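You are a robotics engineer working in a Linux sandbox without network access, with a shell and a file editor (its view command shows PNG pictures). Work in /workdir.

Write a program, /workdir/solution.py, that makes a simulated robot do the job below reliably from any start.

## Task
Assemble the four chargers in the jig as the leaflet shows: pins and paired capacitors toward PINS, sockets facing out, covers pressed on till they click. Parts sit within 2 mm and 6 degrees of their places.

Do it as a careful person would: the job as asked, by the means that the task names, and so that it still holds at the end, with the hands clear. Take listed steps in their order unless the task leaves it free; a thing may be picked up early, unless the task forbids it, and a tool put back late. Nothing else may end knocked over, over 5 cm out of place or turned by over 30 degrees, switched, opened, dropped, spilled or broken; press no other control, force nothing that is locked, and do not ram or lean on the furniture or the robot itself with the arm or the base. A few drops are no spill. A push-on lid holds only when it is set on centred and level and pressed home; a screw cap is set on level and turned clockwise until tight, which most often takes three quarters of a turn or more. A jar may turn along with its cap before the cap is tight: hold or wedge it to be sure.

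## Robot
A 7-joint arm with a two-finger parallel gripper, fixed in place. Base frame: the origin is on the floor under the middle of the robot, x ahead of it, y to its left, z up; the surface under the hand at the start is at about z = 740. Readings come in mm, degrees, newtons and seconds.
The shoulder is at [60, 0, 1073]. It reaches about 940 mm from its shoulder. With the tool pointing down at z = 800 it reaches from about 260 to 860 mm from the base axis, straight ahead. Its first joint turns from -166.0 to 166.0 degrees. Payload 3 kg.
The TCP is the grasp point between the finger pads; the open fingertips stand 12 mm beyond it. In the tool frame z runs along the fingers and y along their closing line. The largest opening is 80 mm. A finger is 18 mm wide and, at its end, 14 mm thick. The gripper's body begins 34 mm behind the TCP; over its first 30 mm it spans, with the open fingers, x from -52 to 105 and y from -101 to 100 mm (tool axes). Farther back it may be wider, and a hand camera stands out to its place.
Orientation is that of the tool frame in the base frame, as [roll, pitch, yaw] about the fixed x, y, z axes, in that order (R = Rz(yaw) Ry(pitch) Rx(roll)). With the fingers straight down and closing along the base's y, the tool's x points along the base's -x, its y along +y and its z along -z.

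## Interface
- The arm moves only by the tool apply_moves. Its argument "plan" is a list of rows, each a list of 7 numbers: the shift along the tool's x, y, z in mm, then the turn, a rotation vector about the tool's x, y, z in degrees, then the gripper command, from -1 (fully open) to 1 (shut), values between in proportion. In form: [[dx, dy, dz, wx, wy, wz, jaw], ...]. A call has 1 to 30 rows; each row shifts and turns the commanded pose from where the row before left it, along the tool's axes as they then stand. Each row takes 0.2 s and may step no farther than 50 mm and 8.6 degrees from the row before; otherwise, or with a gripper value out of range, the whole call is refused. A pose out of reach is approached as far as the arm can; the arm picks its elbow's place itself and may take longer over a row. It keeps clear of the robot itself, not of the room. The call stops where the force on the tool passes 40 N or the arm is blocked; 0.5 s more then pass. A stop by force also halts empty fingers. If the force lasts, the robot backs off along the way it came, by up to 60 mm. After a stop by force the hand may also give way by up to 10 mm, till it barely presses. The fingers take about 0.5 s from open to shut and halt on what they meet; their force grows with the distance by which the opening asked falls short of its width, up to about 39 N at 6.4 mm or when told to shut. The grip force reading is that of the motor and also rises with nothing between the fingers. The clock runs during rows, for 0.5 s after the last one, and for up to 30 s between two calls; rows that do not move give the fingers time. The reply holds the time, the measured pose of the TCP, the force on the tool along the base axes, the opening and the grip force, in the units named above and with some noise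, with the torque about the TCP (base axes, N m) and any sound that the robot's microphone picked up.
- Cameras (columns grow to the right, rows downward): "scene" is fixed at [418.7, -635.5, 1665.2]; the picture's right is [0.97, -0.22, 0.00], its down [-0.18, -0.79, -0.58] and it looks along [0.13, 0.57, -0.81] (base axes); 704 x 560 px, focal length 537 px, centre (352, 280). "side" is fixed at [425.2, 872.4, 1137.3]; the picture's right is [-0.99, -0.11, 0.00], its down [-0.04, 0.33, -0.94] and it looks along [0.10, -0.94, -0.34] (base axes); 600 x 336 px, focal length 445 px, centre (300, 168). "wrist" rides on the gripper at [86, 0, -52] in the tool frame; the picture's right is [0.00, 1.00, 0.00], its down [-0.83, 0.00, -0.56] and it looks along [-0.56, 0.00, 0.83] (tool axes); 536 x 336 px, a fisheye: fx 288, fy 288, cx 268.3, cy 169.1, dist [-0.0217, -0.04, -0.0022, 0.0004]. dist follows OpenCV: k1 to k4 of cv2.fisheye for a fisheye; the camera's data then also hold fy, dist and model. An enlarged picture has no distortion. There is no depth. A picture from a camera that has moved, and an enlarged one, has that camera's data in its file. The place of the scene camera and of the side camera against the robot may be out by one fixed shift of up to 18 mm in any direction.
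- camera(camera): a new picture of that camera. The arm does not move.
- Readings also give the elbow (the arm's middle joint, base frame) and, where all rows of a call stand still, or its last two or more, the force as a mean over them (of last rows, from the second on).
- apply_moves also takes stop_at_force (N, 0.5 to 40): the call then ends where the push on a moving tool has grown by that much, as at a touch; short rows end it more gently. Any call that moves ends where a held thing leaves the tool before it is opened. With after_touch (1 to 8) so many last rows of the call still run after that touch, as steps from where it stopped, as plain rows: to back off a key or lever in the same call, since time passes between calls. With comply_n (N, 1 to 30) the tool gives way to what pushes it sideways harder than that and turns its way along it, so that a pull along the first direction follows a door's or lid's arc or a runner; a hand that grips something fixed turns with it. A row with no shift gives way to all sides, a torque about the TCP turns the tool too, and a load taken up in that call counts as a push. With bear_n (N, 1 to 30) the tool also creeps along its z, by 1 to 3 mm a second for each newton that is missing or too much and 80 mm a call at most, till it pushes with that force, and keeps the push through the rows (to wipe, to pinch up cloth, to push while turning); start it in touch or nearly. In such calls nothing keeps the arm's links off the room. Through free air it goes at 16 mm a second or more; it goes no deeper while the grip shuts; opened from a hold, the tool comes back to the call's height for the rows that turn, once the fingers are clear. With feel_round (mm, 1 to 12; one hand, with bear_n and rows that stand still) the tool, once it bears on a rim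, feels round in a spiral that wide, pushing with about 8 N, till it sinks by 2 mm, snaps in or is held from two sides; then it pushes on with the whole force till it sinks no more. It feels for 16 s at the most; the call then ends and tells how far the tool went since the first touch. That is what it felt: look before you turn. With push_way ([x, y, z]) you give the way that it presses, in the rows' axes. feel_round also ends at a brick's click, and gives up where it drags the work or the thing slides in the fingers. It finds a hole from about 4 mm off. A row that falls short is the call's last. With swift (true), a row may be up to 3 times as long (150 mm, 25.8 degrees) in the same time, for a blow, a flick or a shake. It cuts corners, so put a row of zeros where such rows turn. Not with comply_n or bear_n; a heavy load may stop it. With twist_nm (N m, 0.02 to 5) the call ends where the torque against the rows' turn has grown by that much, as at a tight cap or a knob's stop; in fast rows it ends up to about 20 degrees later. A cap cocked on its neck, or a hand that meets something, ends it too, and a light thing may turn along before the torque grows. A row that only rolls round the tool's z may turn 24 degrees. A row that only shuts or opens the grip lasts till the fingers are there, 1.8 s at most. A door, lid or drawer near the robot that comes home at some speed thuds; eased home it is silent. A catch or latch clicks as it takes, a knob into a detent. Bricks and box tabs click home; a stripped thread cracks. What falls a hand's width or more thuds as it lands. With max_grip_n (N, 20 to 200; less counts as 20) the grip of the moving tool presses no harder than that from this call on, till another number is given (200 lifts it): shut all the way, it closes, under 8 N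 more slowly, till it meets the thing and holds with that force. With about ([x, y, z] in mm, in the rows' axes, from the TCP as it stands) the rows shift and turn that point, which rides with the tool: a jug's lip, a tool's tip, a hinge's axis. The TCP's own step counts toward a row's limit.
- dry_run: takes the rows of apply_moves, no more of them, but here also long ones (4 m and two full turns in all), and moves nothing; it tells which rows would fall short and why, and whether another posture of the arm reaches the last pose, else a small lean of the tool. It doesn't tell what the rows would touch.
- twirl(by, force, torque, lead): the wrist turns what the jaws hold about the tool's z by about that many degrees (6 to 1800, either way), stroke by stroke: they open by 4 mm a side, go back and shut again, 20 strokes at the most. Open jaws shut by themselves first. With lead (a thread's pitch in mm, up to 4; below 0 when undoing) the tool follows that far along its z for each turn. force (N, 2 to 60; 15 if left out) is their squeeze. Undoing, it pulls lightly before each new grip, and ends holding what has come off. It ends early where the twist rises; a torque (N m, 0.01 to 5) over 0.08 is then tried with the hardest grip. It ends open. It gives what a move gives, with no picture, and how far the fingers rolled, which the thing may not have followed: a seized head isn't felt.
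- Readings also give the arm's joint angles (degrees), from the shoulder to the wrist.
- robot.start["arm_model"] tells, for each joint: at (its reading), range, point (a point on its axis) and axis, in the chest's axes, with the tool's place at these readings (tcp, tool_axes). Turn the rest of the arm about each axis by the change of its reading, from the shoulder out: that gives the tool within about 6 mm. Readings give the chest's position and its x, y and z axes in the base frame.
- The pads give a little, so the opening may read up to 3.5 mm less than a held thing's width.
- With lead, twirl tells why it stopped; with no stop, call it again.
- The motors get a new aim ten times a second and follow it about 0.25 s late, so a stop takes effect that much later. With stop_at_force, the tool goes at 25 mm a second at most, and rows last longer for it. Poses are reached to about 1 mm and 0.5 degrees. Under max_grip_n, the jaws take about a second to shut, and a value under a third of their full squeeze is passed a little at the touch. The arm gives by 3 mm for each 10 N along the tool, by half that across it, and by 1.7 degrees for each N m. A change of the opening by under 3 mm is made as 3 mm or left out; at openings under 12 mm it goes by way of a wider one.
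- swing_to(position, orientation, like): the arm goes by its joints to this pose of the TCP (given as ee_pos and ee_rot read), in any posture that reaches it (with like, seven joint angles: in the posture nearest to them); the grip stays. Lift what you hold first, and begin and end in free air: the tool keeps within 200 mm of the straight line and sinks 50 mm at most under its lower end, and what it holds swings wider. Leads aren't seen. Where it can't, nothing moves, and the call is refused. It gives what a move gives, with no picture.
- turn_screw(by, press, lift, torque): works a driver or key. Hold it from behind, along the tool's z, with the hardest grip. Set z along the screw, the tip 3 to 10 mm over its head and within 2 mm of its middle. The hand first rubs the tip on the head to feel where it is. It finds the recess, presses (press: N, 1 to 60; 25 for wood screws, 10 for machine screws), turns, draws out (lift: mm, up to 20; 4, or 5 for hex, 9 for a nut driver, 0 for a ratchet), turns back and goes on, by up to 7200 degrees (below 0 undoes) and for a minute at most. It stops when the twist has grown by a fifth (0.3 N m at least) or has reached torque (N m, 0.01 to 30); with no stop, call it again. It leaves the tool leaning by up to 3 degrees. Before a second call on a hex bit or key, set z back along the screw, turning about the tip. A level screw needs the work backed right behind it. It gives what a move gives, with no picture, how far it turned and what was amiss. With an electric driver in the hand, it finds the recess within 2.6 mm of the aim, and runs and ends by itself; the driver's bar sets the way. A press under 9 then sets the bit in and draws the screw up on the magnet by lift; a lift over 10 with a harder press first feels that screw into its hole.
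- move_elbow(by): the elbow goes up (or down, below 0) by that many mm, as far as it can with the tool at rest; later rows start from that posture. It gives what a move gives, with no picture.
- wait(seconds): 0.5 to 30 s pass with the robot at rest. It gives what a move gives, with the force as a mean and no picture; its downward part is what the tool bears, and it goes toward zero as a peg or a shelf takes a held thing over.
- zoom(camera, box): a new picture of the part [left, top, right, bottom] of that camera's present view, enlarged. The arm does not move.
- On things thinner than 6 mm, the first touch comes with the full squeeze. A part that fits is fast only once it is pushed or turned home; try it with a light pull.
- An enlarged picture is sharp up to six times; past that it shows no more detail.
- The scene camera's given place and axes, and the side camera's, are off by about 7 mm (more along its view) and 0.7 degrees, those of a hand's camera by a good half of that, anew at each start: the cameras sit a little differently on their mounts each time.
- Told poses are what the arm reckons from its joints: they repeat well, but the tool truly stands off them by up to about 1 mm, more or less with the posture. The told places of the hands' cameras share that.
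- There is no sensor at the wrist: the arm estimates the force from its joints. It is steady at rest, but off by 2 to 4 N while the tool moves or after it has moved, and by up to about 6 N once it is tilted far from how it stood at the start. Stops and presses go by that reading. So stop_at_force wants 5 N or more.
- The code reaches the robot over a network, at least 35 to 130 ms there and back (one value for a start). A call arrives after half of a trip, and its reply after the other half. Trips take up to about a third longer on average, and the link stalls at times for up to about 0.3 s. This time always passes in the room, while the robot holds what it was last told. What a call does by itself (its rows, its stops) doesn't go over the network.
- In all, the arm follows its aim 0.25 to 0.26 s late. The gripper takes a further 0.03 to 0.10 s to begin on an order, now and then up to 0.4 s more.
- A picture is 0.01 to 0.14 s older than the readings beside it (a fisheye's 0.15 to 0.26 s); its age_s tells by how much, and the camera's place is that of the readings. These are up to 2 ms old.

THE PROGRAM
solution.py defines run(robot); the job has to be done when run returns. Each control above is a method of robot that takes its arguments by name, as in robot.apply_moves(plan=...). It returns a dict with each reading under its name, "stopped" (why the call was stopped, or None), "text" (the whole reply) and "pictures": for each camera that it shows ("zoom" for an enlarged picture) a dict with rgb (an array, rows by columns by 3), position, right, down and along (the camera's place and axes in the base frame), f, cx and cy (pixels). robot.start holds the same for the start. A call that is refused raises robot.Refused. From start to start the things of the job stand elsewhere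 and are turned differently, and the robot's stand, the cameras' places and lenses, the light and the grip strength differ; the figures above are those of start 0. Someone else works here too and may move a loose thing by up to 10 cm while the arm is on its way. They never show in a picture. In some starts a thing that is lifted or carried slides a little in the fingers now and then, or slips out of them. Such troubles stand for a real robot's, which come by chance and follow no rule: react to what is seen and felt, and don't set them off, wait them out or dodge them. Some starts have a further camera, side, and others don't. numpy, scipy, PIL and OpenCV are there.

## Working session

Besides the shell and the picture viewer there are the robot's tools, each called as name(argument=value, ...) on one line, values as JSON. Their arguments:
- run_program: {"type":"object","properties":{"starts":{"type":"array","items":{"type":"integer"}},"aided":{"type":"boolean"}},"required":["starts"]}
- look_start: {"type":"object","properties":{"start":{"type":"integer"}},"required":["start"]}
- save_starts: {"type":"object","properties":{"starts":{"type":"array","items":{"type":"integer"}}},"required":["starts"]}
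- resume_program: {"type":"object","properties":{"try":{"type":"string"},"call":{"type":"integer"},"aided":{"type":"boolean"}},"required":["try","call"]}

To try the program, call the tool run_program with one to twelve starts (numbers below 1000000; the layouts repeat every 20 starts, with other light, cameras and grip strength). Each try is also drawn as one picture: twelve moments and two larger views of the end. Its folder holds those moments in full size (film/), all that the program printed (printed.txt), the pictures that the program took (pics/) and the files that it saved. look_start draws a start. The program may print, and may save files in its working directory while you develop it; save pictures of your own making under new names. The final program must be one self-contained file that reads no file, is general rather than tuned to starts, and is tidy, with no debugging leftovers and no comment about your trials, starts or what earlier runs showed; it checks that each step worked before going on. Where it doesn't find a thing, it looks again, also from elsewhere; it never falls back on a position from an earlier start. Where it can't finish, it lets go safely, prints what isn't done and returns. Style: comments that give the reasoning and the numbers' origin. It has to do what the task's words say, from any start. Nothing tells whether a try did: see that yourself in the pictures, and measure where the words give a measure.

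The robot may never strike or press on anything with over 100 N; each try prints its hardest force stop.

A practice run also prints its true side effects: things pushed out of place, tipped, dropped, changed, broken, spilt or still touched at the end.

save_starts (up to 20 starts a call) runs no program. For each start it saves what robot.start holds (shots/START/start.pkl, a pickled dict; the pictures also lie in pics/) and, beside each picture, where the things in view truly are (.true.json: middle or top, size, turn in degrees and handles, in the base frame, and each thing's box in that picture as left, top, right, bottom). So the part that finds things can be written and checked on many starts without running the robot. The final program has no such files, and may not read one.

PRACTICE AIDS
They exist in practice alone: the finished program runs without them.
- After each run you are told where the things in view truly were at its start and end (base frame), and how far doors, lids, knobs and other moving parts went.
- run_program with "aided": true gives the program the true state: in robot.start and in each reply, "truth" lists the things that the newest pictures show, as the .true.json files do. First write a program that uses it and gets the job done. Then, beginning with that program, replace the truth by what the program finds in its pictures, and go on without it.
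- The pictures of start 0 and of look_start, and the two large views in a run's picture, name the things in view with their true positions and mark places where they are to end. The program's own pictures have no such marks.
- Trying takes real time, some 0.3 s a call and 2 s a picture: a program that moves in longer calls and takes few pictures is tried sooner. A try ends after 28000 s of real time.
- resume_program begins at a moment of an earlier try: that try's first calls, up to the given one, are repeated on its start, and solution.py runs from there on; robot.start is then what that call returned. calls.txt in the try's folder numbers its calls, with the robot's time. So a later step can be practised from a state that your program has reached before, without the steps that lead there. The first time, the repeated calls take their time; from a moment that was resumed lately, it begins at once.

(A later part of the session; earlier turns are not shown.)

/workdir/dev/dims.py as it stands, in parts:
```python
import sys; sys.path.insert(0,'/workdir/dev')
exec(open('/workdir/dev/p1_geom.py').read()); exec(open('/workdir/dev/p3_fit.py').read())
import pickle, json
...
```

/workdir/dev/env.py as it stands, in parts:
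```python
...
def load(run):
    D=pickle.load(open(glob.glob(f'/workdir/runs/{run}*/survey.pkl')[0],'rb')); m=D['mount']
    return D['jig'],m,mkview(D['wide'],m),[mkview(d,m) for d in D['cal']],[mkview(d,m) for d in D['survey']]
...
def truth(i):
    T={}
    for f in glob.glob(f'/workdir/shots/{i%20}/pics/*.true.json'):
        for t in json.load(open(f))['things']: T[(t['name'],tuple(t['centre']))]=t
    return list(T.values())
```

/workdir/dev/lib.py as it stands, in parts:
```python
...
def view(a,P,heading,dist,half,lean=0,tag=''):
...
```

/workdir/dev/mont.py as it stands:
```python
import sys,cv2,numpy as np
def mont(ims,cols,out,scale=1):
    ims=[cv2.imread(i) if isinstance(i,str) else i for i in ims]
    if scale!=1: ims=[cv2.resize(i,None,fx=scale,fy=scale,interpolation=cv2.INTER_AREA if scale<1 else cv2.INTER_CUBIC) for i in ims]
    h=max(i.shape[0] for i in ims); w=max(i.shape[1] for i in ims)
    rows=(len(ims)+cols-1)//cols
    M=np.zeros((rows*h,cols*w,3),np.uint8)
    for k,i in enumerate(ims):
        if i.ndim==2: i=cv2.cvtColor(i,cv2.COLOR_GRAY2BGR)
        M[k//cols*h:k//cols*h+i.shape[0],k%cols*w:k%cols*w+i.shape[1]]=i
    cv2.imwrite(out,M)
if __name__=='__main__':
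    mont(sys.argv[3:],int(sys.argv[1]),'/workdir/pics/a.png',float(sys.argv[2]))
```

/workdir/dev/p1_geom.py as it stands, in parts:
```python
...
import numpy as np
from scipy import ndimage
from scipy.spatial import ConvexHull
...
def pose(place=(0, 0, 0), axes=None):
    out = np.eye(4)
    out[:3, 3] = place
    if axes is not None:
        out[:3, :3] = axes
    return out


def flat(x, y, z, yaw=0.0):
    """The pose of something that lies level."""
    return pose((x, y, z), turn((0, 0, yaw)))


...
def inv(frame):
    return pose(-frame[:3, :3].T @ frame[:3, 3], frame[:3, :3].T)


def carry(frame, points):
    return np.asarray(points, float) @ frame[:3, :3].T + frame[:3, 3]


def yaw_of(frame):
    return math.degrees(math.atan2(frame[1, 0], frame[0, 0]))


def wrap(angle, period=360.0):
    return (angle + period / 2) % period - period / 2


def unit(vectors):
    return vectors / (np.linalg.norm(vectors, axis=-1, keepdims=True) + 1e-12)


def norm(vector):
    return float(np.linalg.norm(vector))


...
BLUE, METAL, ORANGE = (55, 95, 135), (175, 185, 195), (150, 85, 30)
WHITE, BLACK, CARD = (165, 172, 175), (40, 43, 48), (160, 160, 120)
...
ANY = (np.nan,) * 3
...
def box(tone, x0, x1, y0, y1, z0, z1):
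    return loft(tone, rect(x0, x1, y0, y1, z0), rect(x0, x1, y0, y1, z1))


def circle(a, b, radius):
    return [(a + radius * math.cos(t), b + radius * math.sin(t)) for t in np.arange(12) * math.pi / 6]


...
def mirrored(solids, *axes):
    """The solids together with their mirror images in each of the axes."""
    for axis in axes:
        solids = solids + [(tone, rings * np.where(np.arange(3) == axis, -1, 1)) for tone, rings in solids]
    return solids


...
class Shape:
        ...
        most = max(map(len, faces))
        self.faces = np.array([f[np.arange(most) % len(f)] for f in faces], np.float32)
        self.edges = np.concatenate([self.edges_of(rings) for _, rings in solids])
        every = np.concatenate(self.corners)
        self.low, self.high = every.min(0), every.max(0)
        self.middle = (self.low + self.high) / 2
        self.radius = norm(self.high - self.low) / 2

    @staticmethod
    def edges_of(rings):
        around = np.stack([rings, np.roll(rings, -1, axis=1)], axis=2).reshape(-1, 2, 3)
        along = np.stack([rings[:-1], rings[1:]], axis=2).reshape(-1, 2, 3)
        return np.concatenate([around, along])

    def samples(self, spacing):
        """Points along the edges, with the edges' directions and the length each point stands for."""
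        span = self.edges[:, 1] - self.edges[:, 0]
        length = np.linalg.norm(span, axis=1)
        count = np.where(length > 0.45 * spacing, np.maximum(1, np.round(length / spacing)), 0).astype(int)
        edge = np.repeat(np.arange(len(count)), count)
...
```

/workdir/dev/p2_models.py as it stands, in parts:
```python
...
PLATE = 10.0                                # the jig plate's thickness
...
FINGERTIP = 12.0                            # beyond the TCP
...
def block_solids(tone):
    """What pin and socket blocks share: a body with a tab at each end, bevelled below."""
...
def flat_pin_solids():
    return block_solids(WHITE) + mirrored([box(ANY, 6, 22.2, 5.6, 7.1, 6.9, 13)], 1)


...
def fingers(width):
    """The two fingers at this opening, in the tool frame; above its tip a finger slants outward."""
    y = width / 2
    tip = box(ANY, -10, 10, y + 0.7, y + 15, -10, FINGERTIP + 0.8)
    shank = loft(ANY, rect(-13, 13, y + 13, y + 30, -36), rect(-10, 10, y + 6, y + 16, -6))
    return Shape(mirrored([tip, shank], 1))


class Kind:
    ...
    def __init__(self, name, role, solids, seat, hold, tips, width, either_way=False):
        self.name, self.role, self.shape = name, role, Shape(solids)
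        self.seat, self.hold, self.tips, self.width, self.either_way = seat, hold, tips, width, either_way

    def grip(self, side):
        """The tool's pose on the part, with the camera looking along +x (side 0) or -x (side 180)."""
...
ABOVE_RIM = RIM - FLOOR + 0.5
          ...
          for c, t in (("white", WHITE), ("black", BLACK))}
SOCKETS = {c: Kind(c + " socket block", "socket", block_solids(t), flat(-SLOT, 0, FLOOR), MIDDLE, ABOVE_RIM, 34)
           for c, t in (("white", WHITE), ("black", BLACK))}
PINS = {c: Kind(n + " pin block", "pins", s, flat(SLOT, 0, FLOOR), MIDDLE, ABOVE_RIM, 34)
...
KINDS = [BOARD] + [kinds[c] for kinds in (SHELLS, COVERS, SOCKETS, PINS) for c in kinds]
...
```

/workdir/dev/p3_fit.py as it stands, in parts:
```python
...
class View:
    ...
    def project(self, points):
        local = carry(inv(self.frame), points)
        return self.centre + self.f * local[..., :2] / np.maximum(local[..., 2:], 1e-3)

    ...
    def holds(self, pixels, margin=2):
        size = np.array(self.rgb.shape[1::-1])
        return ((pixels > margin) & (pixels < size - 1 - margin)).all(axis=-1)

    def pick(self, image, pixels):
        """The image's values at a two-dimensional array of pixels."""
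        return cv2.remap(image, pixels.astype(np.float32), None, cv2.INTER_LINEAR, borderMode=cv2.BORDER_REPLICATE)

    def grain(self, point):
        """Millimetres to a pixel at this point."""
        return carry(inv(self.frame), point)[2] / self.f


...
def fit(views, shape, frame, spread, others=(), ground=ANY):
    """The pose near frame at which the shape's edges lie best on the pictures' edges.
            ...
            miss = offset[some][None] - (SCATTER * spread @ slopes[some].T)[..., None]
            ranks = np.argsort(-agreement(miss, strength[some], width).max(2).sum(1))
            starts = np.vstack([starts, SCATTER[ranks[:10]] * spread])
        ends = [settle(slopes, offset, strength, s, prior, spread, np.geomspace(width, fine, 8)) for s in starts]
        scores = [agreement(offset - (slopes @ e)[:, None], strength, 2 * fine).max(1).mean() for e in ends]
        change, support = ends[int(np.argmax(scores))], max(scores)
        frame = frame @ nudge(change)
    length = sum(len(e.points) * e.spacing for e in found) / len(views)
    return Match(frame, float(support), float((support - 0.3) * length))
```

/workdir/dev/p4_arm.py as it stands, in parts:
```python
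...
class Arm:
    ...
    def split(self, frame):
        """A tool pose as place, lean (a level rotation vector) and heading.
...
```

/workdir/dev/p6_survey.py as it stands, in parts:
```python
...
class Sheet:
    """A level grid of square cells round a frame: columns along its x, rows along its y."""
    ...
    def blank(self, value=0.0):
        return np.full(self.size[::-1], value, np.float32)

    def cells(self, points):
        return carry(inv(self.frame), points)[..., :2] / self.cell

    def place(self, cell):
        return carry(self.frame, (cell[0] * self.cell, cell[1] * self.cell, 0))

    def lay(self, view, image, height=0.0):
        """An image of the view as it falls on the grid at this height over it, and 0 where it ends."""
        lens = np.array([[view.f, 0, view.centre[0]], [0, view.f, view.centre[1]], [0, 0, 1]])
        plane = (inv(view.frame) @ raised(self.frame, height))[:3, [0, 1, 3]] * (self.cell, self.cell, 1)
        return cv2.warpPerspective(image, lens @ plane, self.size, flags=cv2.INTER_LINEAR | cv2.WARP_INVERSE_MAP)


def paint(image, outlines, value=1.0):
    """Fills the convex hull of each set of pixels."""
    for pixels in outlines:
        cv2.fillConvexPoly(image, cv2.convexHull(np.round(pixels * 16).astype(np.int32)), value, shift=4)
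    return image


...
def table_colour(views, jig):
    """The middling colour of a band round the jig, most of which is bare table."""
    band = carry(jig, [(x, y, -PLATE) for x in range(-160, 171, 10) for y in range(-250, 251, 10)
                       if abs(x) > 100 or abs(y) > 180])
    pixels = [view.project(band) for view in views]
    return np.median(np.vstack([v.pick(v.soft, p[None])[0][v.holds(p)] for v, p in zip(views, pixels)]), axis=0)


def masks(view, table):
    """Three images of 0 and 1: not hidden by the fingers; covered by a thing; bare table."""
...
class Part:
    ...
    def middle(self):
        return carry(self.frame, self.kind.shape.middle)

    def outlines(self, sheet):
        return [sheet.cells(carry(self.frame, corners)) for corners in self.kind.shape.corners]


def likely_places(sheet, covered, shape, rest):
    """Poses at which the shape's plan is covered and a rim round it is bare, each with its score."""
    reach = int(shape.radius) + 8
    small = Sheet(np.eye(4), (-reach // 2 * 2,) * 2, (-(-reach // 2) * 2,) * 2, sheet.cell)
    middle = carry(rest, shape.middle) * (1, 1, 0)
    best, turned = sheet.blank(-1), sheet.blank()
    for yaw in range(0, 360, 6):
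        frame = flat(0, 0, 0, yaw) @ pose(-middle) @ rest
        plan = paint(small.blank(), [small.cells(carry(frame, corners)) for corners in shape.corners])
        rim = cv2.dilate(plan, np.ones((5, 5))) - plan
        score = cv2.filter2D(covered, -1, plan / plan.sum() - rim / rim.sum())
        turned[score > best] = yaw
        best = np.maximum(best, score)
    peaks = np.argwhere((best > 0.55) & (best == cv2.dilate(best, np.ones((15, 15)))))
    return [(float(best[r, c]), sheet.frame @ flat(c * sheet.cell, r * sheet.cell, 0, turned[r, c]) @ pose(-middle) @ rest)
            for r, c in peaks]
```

View /workdir/pics/a.png

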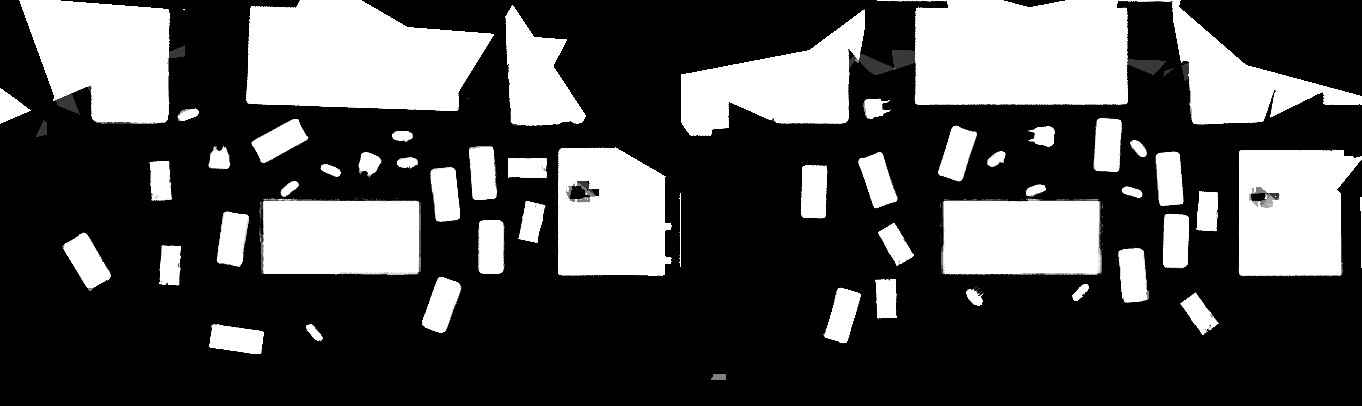

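```bash
cd /workdir/dev; python3 - <<'EOF'
s=open('p6_survey.py').read()
i=s.index('def likely_places')
s=s[:i]+'''def likely_places(sheet, covered, shape, rest):
    """Poses at which the shape's plan is covered and a band round it is bare, each with its score."""
    reach = 2 * int(shape.radius / 2 + 5)
    small = Sheet(np.eye(4), (-reach, -reach), (reach, reach), sheet.cell)
    plan = paint(small.blank(), Part.plan(small, shape, rest @ pose(-shape.middle)))
    centred = pose(-small.place(ndimage.center_of_mass(plan)[::-1]) - carry(rest, shape.middle) * (1, 1, 0)) @ rest
    size = [fft.next_fast_len(n + len(plan)) for n in covered.shape]
    spectrum = fft.rfft2(covered, size)
    best, turned = sheet.blank(-1), sheet.blank()
    for yaw in range(0, 360, 6):
        plan = paint(small.blank(), Part.plan(small, shape, flat(0, 0, 0, yaw) @ centred))
        band = cv2.dilate(plan, np.ones((7, 7))) - cv2.dilate(plan, np.ones((3, 3)))
        score = fft.irfft2(spectrum * fft.rfft2((plan / plan.sum() - band / band.sum())[::-1, ::-1], size), size)
        score = score[len(plan) // 2:, len(plan) // 2:][:len(best), :best.shape[1]]
        turned[score > best] = yaw
        best = np.maximum(best, score)
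    places = []
    while best.max() > 0.55:
        _, score, _, cell = cv2.minMaxLoc(best)
        places.append((score, flat(*sheet.place(cell), yaw_of(sheet.frame) + turned[cell[::-1]]), centred))
        cv2.circle(best, cell, int(0.4 * reach), -1, -1)
    return places


def best_views(views, point, count):
    """The closest views that show the point with room round it and clear of the fingers."""
    def shows(view):
        fingertips = view.project(carry(view.hand[1], (0, 0, FINGERTIP)))
        pixel = view.project(point)
        return view.holds(pixel, 30) and (abs(pixel[0] - fingertips[0]) > 80 or pixel[1] < fingertips[1] - 50)

    return sorted(filter(shows, views), key=lambda view: norm(view.place - point))[:count]


def recognise(views, sheet, covered, brightness):
    """Tries every kind of part wherever its plan matches, and keeps those that the edges bear out best."""
    guesses = [(score, kind, spot, centred) for kind in KINDS
               for score, spot, centred in likely_places(sheet, covered, kind.shape, np.eye(4))]
    tried = []
    for score, kind, spot, centred in guesses:
        rivals = max(s for s, _, other, _ in guesses if norm(other[:2, 3] - spot[:2, 3]) < 20)
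        bright = brightness[tuple(np.round(sheet.cells(spot[:3, 3])).astype(int)[::-1])]
        if score < rivals - 0.2 or not kind.brightness[0] < bright < kind.brightness[1]:
            continue
        near = best_views(views, spot[:3, 3], 4)
        for flip in ((0,) if kind.either_way else (0, 180)) if near else ():
            match = fit(near, kind.shape, spot @ flat(0, 0, 0, flip) @ centred, (2, 2, 1, 0.01, 0.01, 3), (), BLUE)
            tried.append((match, kind, score, bright))
    parts, taken = [], sheet.blank()
    for match, kind, score, bright in sorted(tried, key=lambda t: -t[0].evidence):
        part = Part(kind, match.frame)
        plan = paint(sheet.blank(), Part.plan(sheet, *part.body))
        if match.support > 0.4 and (plan * taken).sum() < 0.2 * plan.sum():
            parts.append(part)
            part.info = (match.support, match.evidence, score, bright, [(k.name, round(m.support,2), round(m.evidence)) for m, k, _, _ in sorted(tried, key=lambda t: -t[0].evidence) if m is not match and norm(m.frame[:2,3]-match.frame[:2,3]) < 30][:1])
            taken += plan
    return parts
'''
s=s.replace('''    def outlines(self, sheet):
        return [sheet.cells(carry(self.frame, corners)) for corners in self.kind.shape.corners]
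''','''    @staticmethod
    def plan(sheet, shape, frame):
        return [sheet.cells(carry(frame, corners)) for corners in shape.corners]
''')
open('p6_survey.py','w').write(s)
s=open('p1_geom.py').read()
s=s.replace("from scipy import ndimage","from scipy import fft, ndimage")
open('p1_geom.py','w').write(s)
s=open('p2_models.py').read()
s=s.replace('''self.either_way = seat, hold, tips, width, either_way
''','''self.either_way = seat, hold, tips, width, either_way
        self.brightness = {WHITE: (0.9, 9), BLACK: (0, 1.1), CARD: (0, 9)}[solids[0][0]]
''').replace("MIDDLE, ABOVE_RIM, 34)\n           for c, t in","MIDDLE, ABOVE_RIM, 34, True)\n           for c, t in")
open('p2_models.py','w').write(s)
EOF
cat > t3.py <<'EOF'
from env import *
for run in sys.argv[2:]:
    jig,m,w,cal,S=load(run); t0=time.time()
    tc=table_colour(S,jig)
    sh=Sheet(jig@flat(0,0,-PLATE),(-330,-680),(480,680),2.0)
    M=[masks(v,tc) for v in S]
    seen=sum(sh.lay(v,k[0],3) for v,k in zip(S,M)); thing=sum(sh.lay(v,k[1],3) for v,k in zip(S,M))
    cov=np.clip((thing/(seen+1e-3)-.6)/.3,0,1).astype(np.float32)
    br=cv2.blur(sum(sh.lay(v,k[0]*v.soft[...,2]/np.float32(tc[2]),12) for v,k in zip(S,M))/(seen+1e-3),(5,5))
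    P=recognise(S,sh,cov,br)
    print(run,round(time.time()-t0),len(P),dict(collections.Counter(p.kind.name for p in P)) if len(P)!=20 else '')
    T=truth(int(run[9:]))
    for p in sorted(P,key=lambda p:p.kind.name):
        t=min(T,key=lambda t:norm(p.middle[:2]-t['centre'][:2])); d=norm(p.middle[:2]-t['centre'][:2]); dy=wrap(yaw_of(p.frame)-t['yaw']-90,180 if p.kind.either_way else 360)
        bad=(d>3 or abs(dy)>3 or t['name'].split()[0] not in p.kind.name+' charger' or t['name'].split()[-1] not in p.kind.name) if p.kind.role!='cover' else d<30
        if bad or sys.argv[1]=='v' or p.info[0]<.5 or (p.info[4] and p.info[4][0][2]>.85*p.info[1]): print('  ','BAD' if bad else '',p.kind.name,round(d,1),round(dy,1),np.round(p.info[:4],2),p.info[4])
EOF
python3 t3.py v 014_start24
```

```text
014_start24 13 20 
    black cover 93.9 0.8 [  0.72 269.77   0.98   0.42] [('black shell', 0.38, 69)]
    black cover 89.1 -86.1 [  0.72 255.72   0.98   0.42] [('black shell', 0.43, 109)]
    black shell 0.7 -0.5 [  0.79 381.29   0.98   0.4 ] [('black cover', 0.67, 216)]
    black shell 0.9 0.2 [  0.71 346.35   0.92   0.44] [('black cover', 0.59, 185)]
    black socket block 0.2 -0.8 [ 0.73 98.79  0.96  0.41] []
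    black socket block 0.7 -1.4 [ 0.59 63.53  0.96  0.35] []
    board 0.5 0.0 [  0.82 403.32   0.96   0.66] [('board', 0.59, 214)]
    board 0.5 -0.4 [  0.8  399.43   0.96   0.52] [('board', 0.54, 188)]
    board 1.0 -0.2 [  0.85 376.58   0.94   0.52] [('board', 0.66, 236)]
    board 0.6 0.1 [  0.78 336.69   0.95   0.68] [('board', 0.56, 171)]
    flat pin block 0.6 0.2 [  0.79 150.88   0.85   1.35] [('white socket block', 0.78, 101)]
    flat pin block 0.2 -0.5 [  0.79 149.92   0.85   1.3 ] [('white socket block', 0.78, 95)]
    round pin block 1.0 -0.0 [  0.76 178.32   0.89   0.46] [('black socket block', 0.73, 101)]
    round pin block 0.4 0.1 [  0.72 169.14   0.9    0.45] [('round pin block', 0.35, 17)]
    white cover 95.9 11.5 [  0.92 377.74   0.98   1.84] [('white shell', 0.39, 76)]
    white cover 245.7 -7.9 [  0.86 350.03   0.97   1.71] [('white shell', 0.38, 65)]
    white shell 0.1 0.4 [  0.82 500.74   0.88   1.38] [('white cover', 0.66, 241)]
    white shell 0.7 -0.0 [  0.86 400.77   0.96   1.68] [('white cover', 0.72, 239)]
    white socket block 1.1 -0.4 [  0.87 135.35   0.97   1.54] [('flat pin block', 0.65, 121)]
    white socket block 0.4 -0.5 [  0.88 122.61   0.96   1.4 ] [('flat pin block', 0.63, 101)]
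```

```bash
cd /workdir/dev; sed -i 's/(support - 0.3) \* length/(support - 0.43) * length/' p3_fit.py; sed -i 's/p.info\[4\]\[0\]\[2\]>.85/p.info[4][0][2]>.7/' t3.py; python3 t3.py q 014_start24 014_start25 014_start27 014_start28 014_start32 014_start34
```

```text
014_start24 13 20 
    white socket block 1.1 -0.4 [  0.87 104.5    0.97   1.54] [('flat pin block', 0.65, 77)]
014_start25 11 20 
    flat pin block 1.1 -0.4 [  0.82 139.09   0.88   1.25] [('white socket block', 0.84, 107)]
    flat pin block 1.0 0.1 [  0.84 111.93   0.88   1.5 ] [('white socket block', 0.83, 80)]
   BAD flat pin block 8.0 -0.9 [  0.75 101.43   0.8    1.43] [('white socket block', 0.86, 99)]
    white socket block 1.8 -0.0 [ 0.89 96.03  0.97  1.43] [('flat pin block', 0.68, 73)]
014_start27 12 21 {'white shell': 2, 'black shell': 2, 'board': 4, 'white cover': 2, 'black cover': 3, 'round pin block': 2, 'flat pin block': 2, 'white socket block': 2, 'black socket block': 2}
    black cover 173.7 13.4 [0.45 9.36 0.58 1.03] [('white cover', 0.38, -23)]
    flat pin block 1.5 1.8 [  0.78 116.73   0.83   1.3 ] [('white socket block', 0.79, 82)]
    flat pin block 0.9 1.9 [  0.75 103.97   0.84   1.42] [('white socket block', 0.78, 85)]
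014_start28 12 20 
    flat pin block 2.0 0.7 [  0.85 137.01   0.82   1.12] [('white socket block', 0.87, 103)]
    flat pin block 1.7 -0.2 [  0.83 131.43   0.83   1.08] [('white socket block', 0.86, 103)]
    white socket block 2.0 0.7 [ 0.85 92.44  0.95  1.44] [('flat pin block', 0.63, 65)]
014_start32 12 21 {'white shell': 2, 'black shell': 2, 'board': 4, 'white cover': 2, 'black cover': 2, 'flat pin block': 2, 'round pin block': 2, 'black socket block': 3, 'white socket block': 2}
   BAD black socket block 332.6 10.3 [ 0.56 30.03  0.6   0.79] []
    flat pin block 0.4 -0.0 [  0.84 136.02   0.84   1.26] [('white socket block', 0.86, 96)]
    flat pin block 1.2 -0.0 [  0.82 116.09   0.84   1.35] [('white socket block', 0.85, 90)]
    white socket block 1.1 0.0 [ 0.85 92.47  0.95  1.31] [('flat pin block', 0.66, 71)]
    white socket block 1.2 1.8 [ 0.8  82.12  0.93  1.37] [('flat pin block', 0.66, 69)]
014_start34 12 21 {'white shell': 2, 'board': 4, 'black shell': 2, 'white cover': 2, 'black cover': 3, 'round pin block': 2, 'flat pin block': 2, 'black socket block': 2, 'white socket block': 2}
    black cover 163.3 -7.4 [ 0.43 -1.18  0.6   0.55] [('black shell', 0.4, -15)]
    flat pin block 1.6 0.4 [  0.84 140.77   0.83   1.59] [('white socket block', 0.87, 103)]
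    flat pin block 0.9 -0.5 [  0.82 122.96   0.86   1.06] [('white socket block', 0.85, 95)]
    white socket block 0.9 0.7 [ 0.88 93.02  0.96  1.35] [('flat pin block', 0.68, 73)]
    white socket block 1.3 0.2 [ 0.83 86.69  0.94  1.46] [('flat pin block', 0.66, 70)]
```

```bash
cd /workdir/dev; cat > t2.py <<'EOF'
from env import *
ims=[]
for run,ps in (('014_start25',[(491,69),(757,25),(784,-254)]),('014_start27',[(544,650)])):
  jig,m,w,cal,S=load(run); tc=table_colour(S,jig)
  for p in ps:
    P=np.array([*p,748.]); vs=best_views(S,P,3)
    for v in vs:
        c=v.project(P); r=int(36/v.grain(P))
        crop=cv2.getRectSubPix(v.rgb,(2*r,2*r),tuple(c)); b=cv2.getRectSubPix(masks(v,tc)[1].astype(np.float32),(2*r,2*r),tuple(c))
        a=cv2.resize(np.clip(crop[...,::-1]*1.1,0,255).astype(np.uint8),(170,170),interpolation=cv2.INTER_CUBIC)
        ims+=[a,cv2.resize((b*255).astype(np.uint8),(170,170),interpolation=cv2.INTER_NEAREST)]
    ims+=[np.zeros((170,170),np.uint8)]*(-len(ims)%6)
mont(ims,6,'/workdir/pics/a.png',1)
EOF
python3 t2.py
```

```text
(no output)
```

View /workdir/pics/a.png

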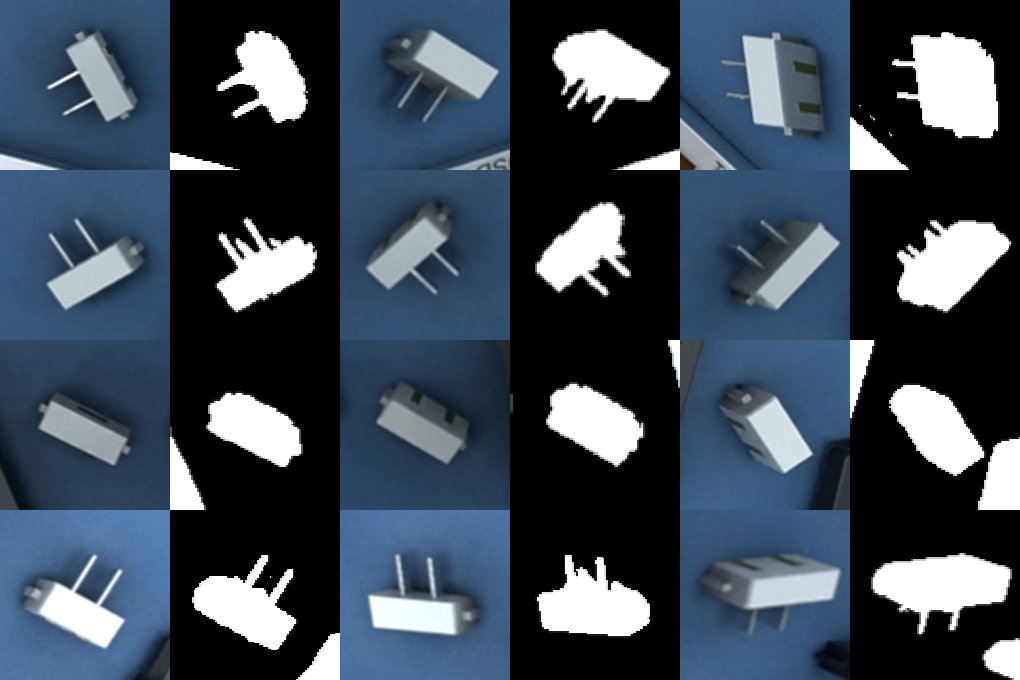

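```bash
cd /workdir/dev; python3 - <<'EOF'
s=open('p2_models.py').read()
s=s.replace('''    return block_solids(WHITE) + mirrored([box(ANY, 6, 22.2, 5.6, 7.1, 6.9, 13)], 1)''','''    """The pins' sides mirror whatever lies round them, so only their bright top edges are modelled."""
    return block_solids(WHITE) + mirrored([box(METAL, 6, 22.2, 5.6, 7.1, 12.6, 13)], 1)''')
open('p2_models.py','w').write(s)
EOF
python3 t3.py q 014_start24 014_start25 014_start27 014_start28 014_start32 014_start34
```

```text
014_start24 13 20 
014_start25 11 20 
    flat pin block 1.0 -0.3 [  0.86 152.67   0.88   1.25] [('white socket block', 0.84, 107)]
    white socket block 0.6 -0.9 [ 0.86 99.45  0.92  1.52] [('flat pin block', 0.7, 89)]
014_start27 12 21 {'white shell': 2, 'black shell': 2, 'board': 4, 'white cover': 2, 'black cover': 3, 'round pin block': 2, 'flat pin block': 2, 'white socket block': 2, 'black socket block': 2}
    black cover 173.7 13.4 [0.45 9.36 0.58 1.03] [('white cover', 0.38, -23)]
014_start28 12 20 
    white socket block 1.6 0.9 [ 0.85 93.5   0.95  1.53] [('flat pin block', 0.65, 72)]
    white socket block 2.0 0.7 [ 0.85 92.44  0.95  1.44] [('flat pin block', 0.63, 67)]
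014_start32 11 21 {'white shell': 2, 'black shell': 2, 'board': 4, 'white cover': 2, 'black cover': 2, 'flat pin block': 2, 'round pin block': 2, 'black socket block': 3, 'white socket block': 2}
   BAD black socket block 332.6 10.3 [ 0.56 30.03  0.6   0.79] []
    flat pin block 1.2 0.1 [  0.84 124.51   0.84   1.35] [('white socket block', 0.85, 90)]
    white socket block 1.1 0.0 [ 0.85 92.47  0.95  1.31] [('flat pin block', 0.64, 68)]
    white socket block 1.2 1.8 [ 0.8  82.12  0.93  1.37] [('flat pin block', 0.64, 66)]
014_start34 12 21 {'white shell': 2, 'board': 4, 'black shell': 2, 'white cover': 2, 'black cover': 3, 'flat pin block': 2, 'round pin block': 2, 'black socket block': 2, 'white socket block': 2}
    black cover 163.3 -7.4 [ 0.43 -1.18  0.6   0.55] [('black shell', 0.4, -15)]
    white socket block 0.9 0.7 [ 0.88 93.02  0.96  1.35] [('flat pin block', 0.64, 68)]
    white socket block 1.3 0.2 [ 0.83 86.69  0.94  1.46] [('flat pin block', 0.65, 67)]
```

```bash
cd /workdir/dev; cat > t2.py <<'EOF'
from env import *
ims=[]
for run in ('014_start25','014_start28'):
  jig,m,w,cal,S=load(run)
  for t in truth(int(run[9:])):
    if 'socket' not in t['name']: continue
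    k=SOCKETS[t['name'].split()[0]]
    F=flat(*t['centre'][:2],jig[2,3]-10,t['yaw']+90); vs=best_views(S,F[:3,3],6)
    F=fit(vs[:4],k.shape,F,(2,2,1,.01,.01,3),(),BLUE).frame
    for side in (1,-1):
        el=[(side*unit(carry(inv(F),v.place))[0],i) for i,v in enumerate(vs)]
        c,i=max(el); v=vs[i]
        Y,Z=np.meshgrid(np.linspace(-20,20,160),np.linspace(20,0,80))
        im=v.pick(v.rgb,v.project(carry(F,np.dstack([Y*0+6.4*side,Y,Z]))))
        im=np.clip(im[...,::-1]*(2.2 if 'black' in t['name'] else 1.3),0,255).astype(np.uint8); cv2.putText(im,f'{side} {c:.2f}',(2,76),0,.4,(0,0,255)); ims.append(im)
mont(ims,8,'/workdir/pics/a.png',1)
EOF
python3 t2.py
```

```text
(no output)
```

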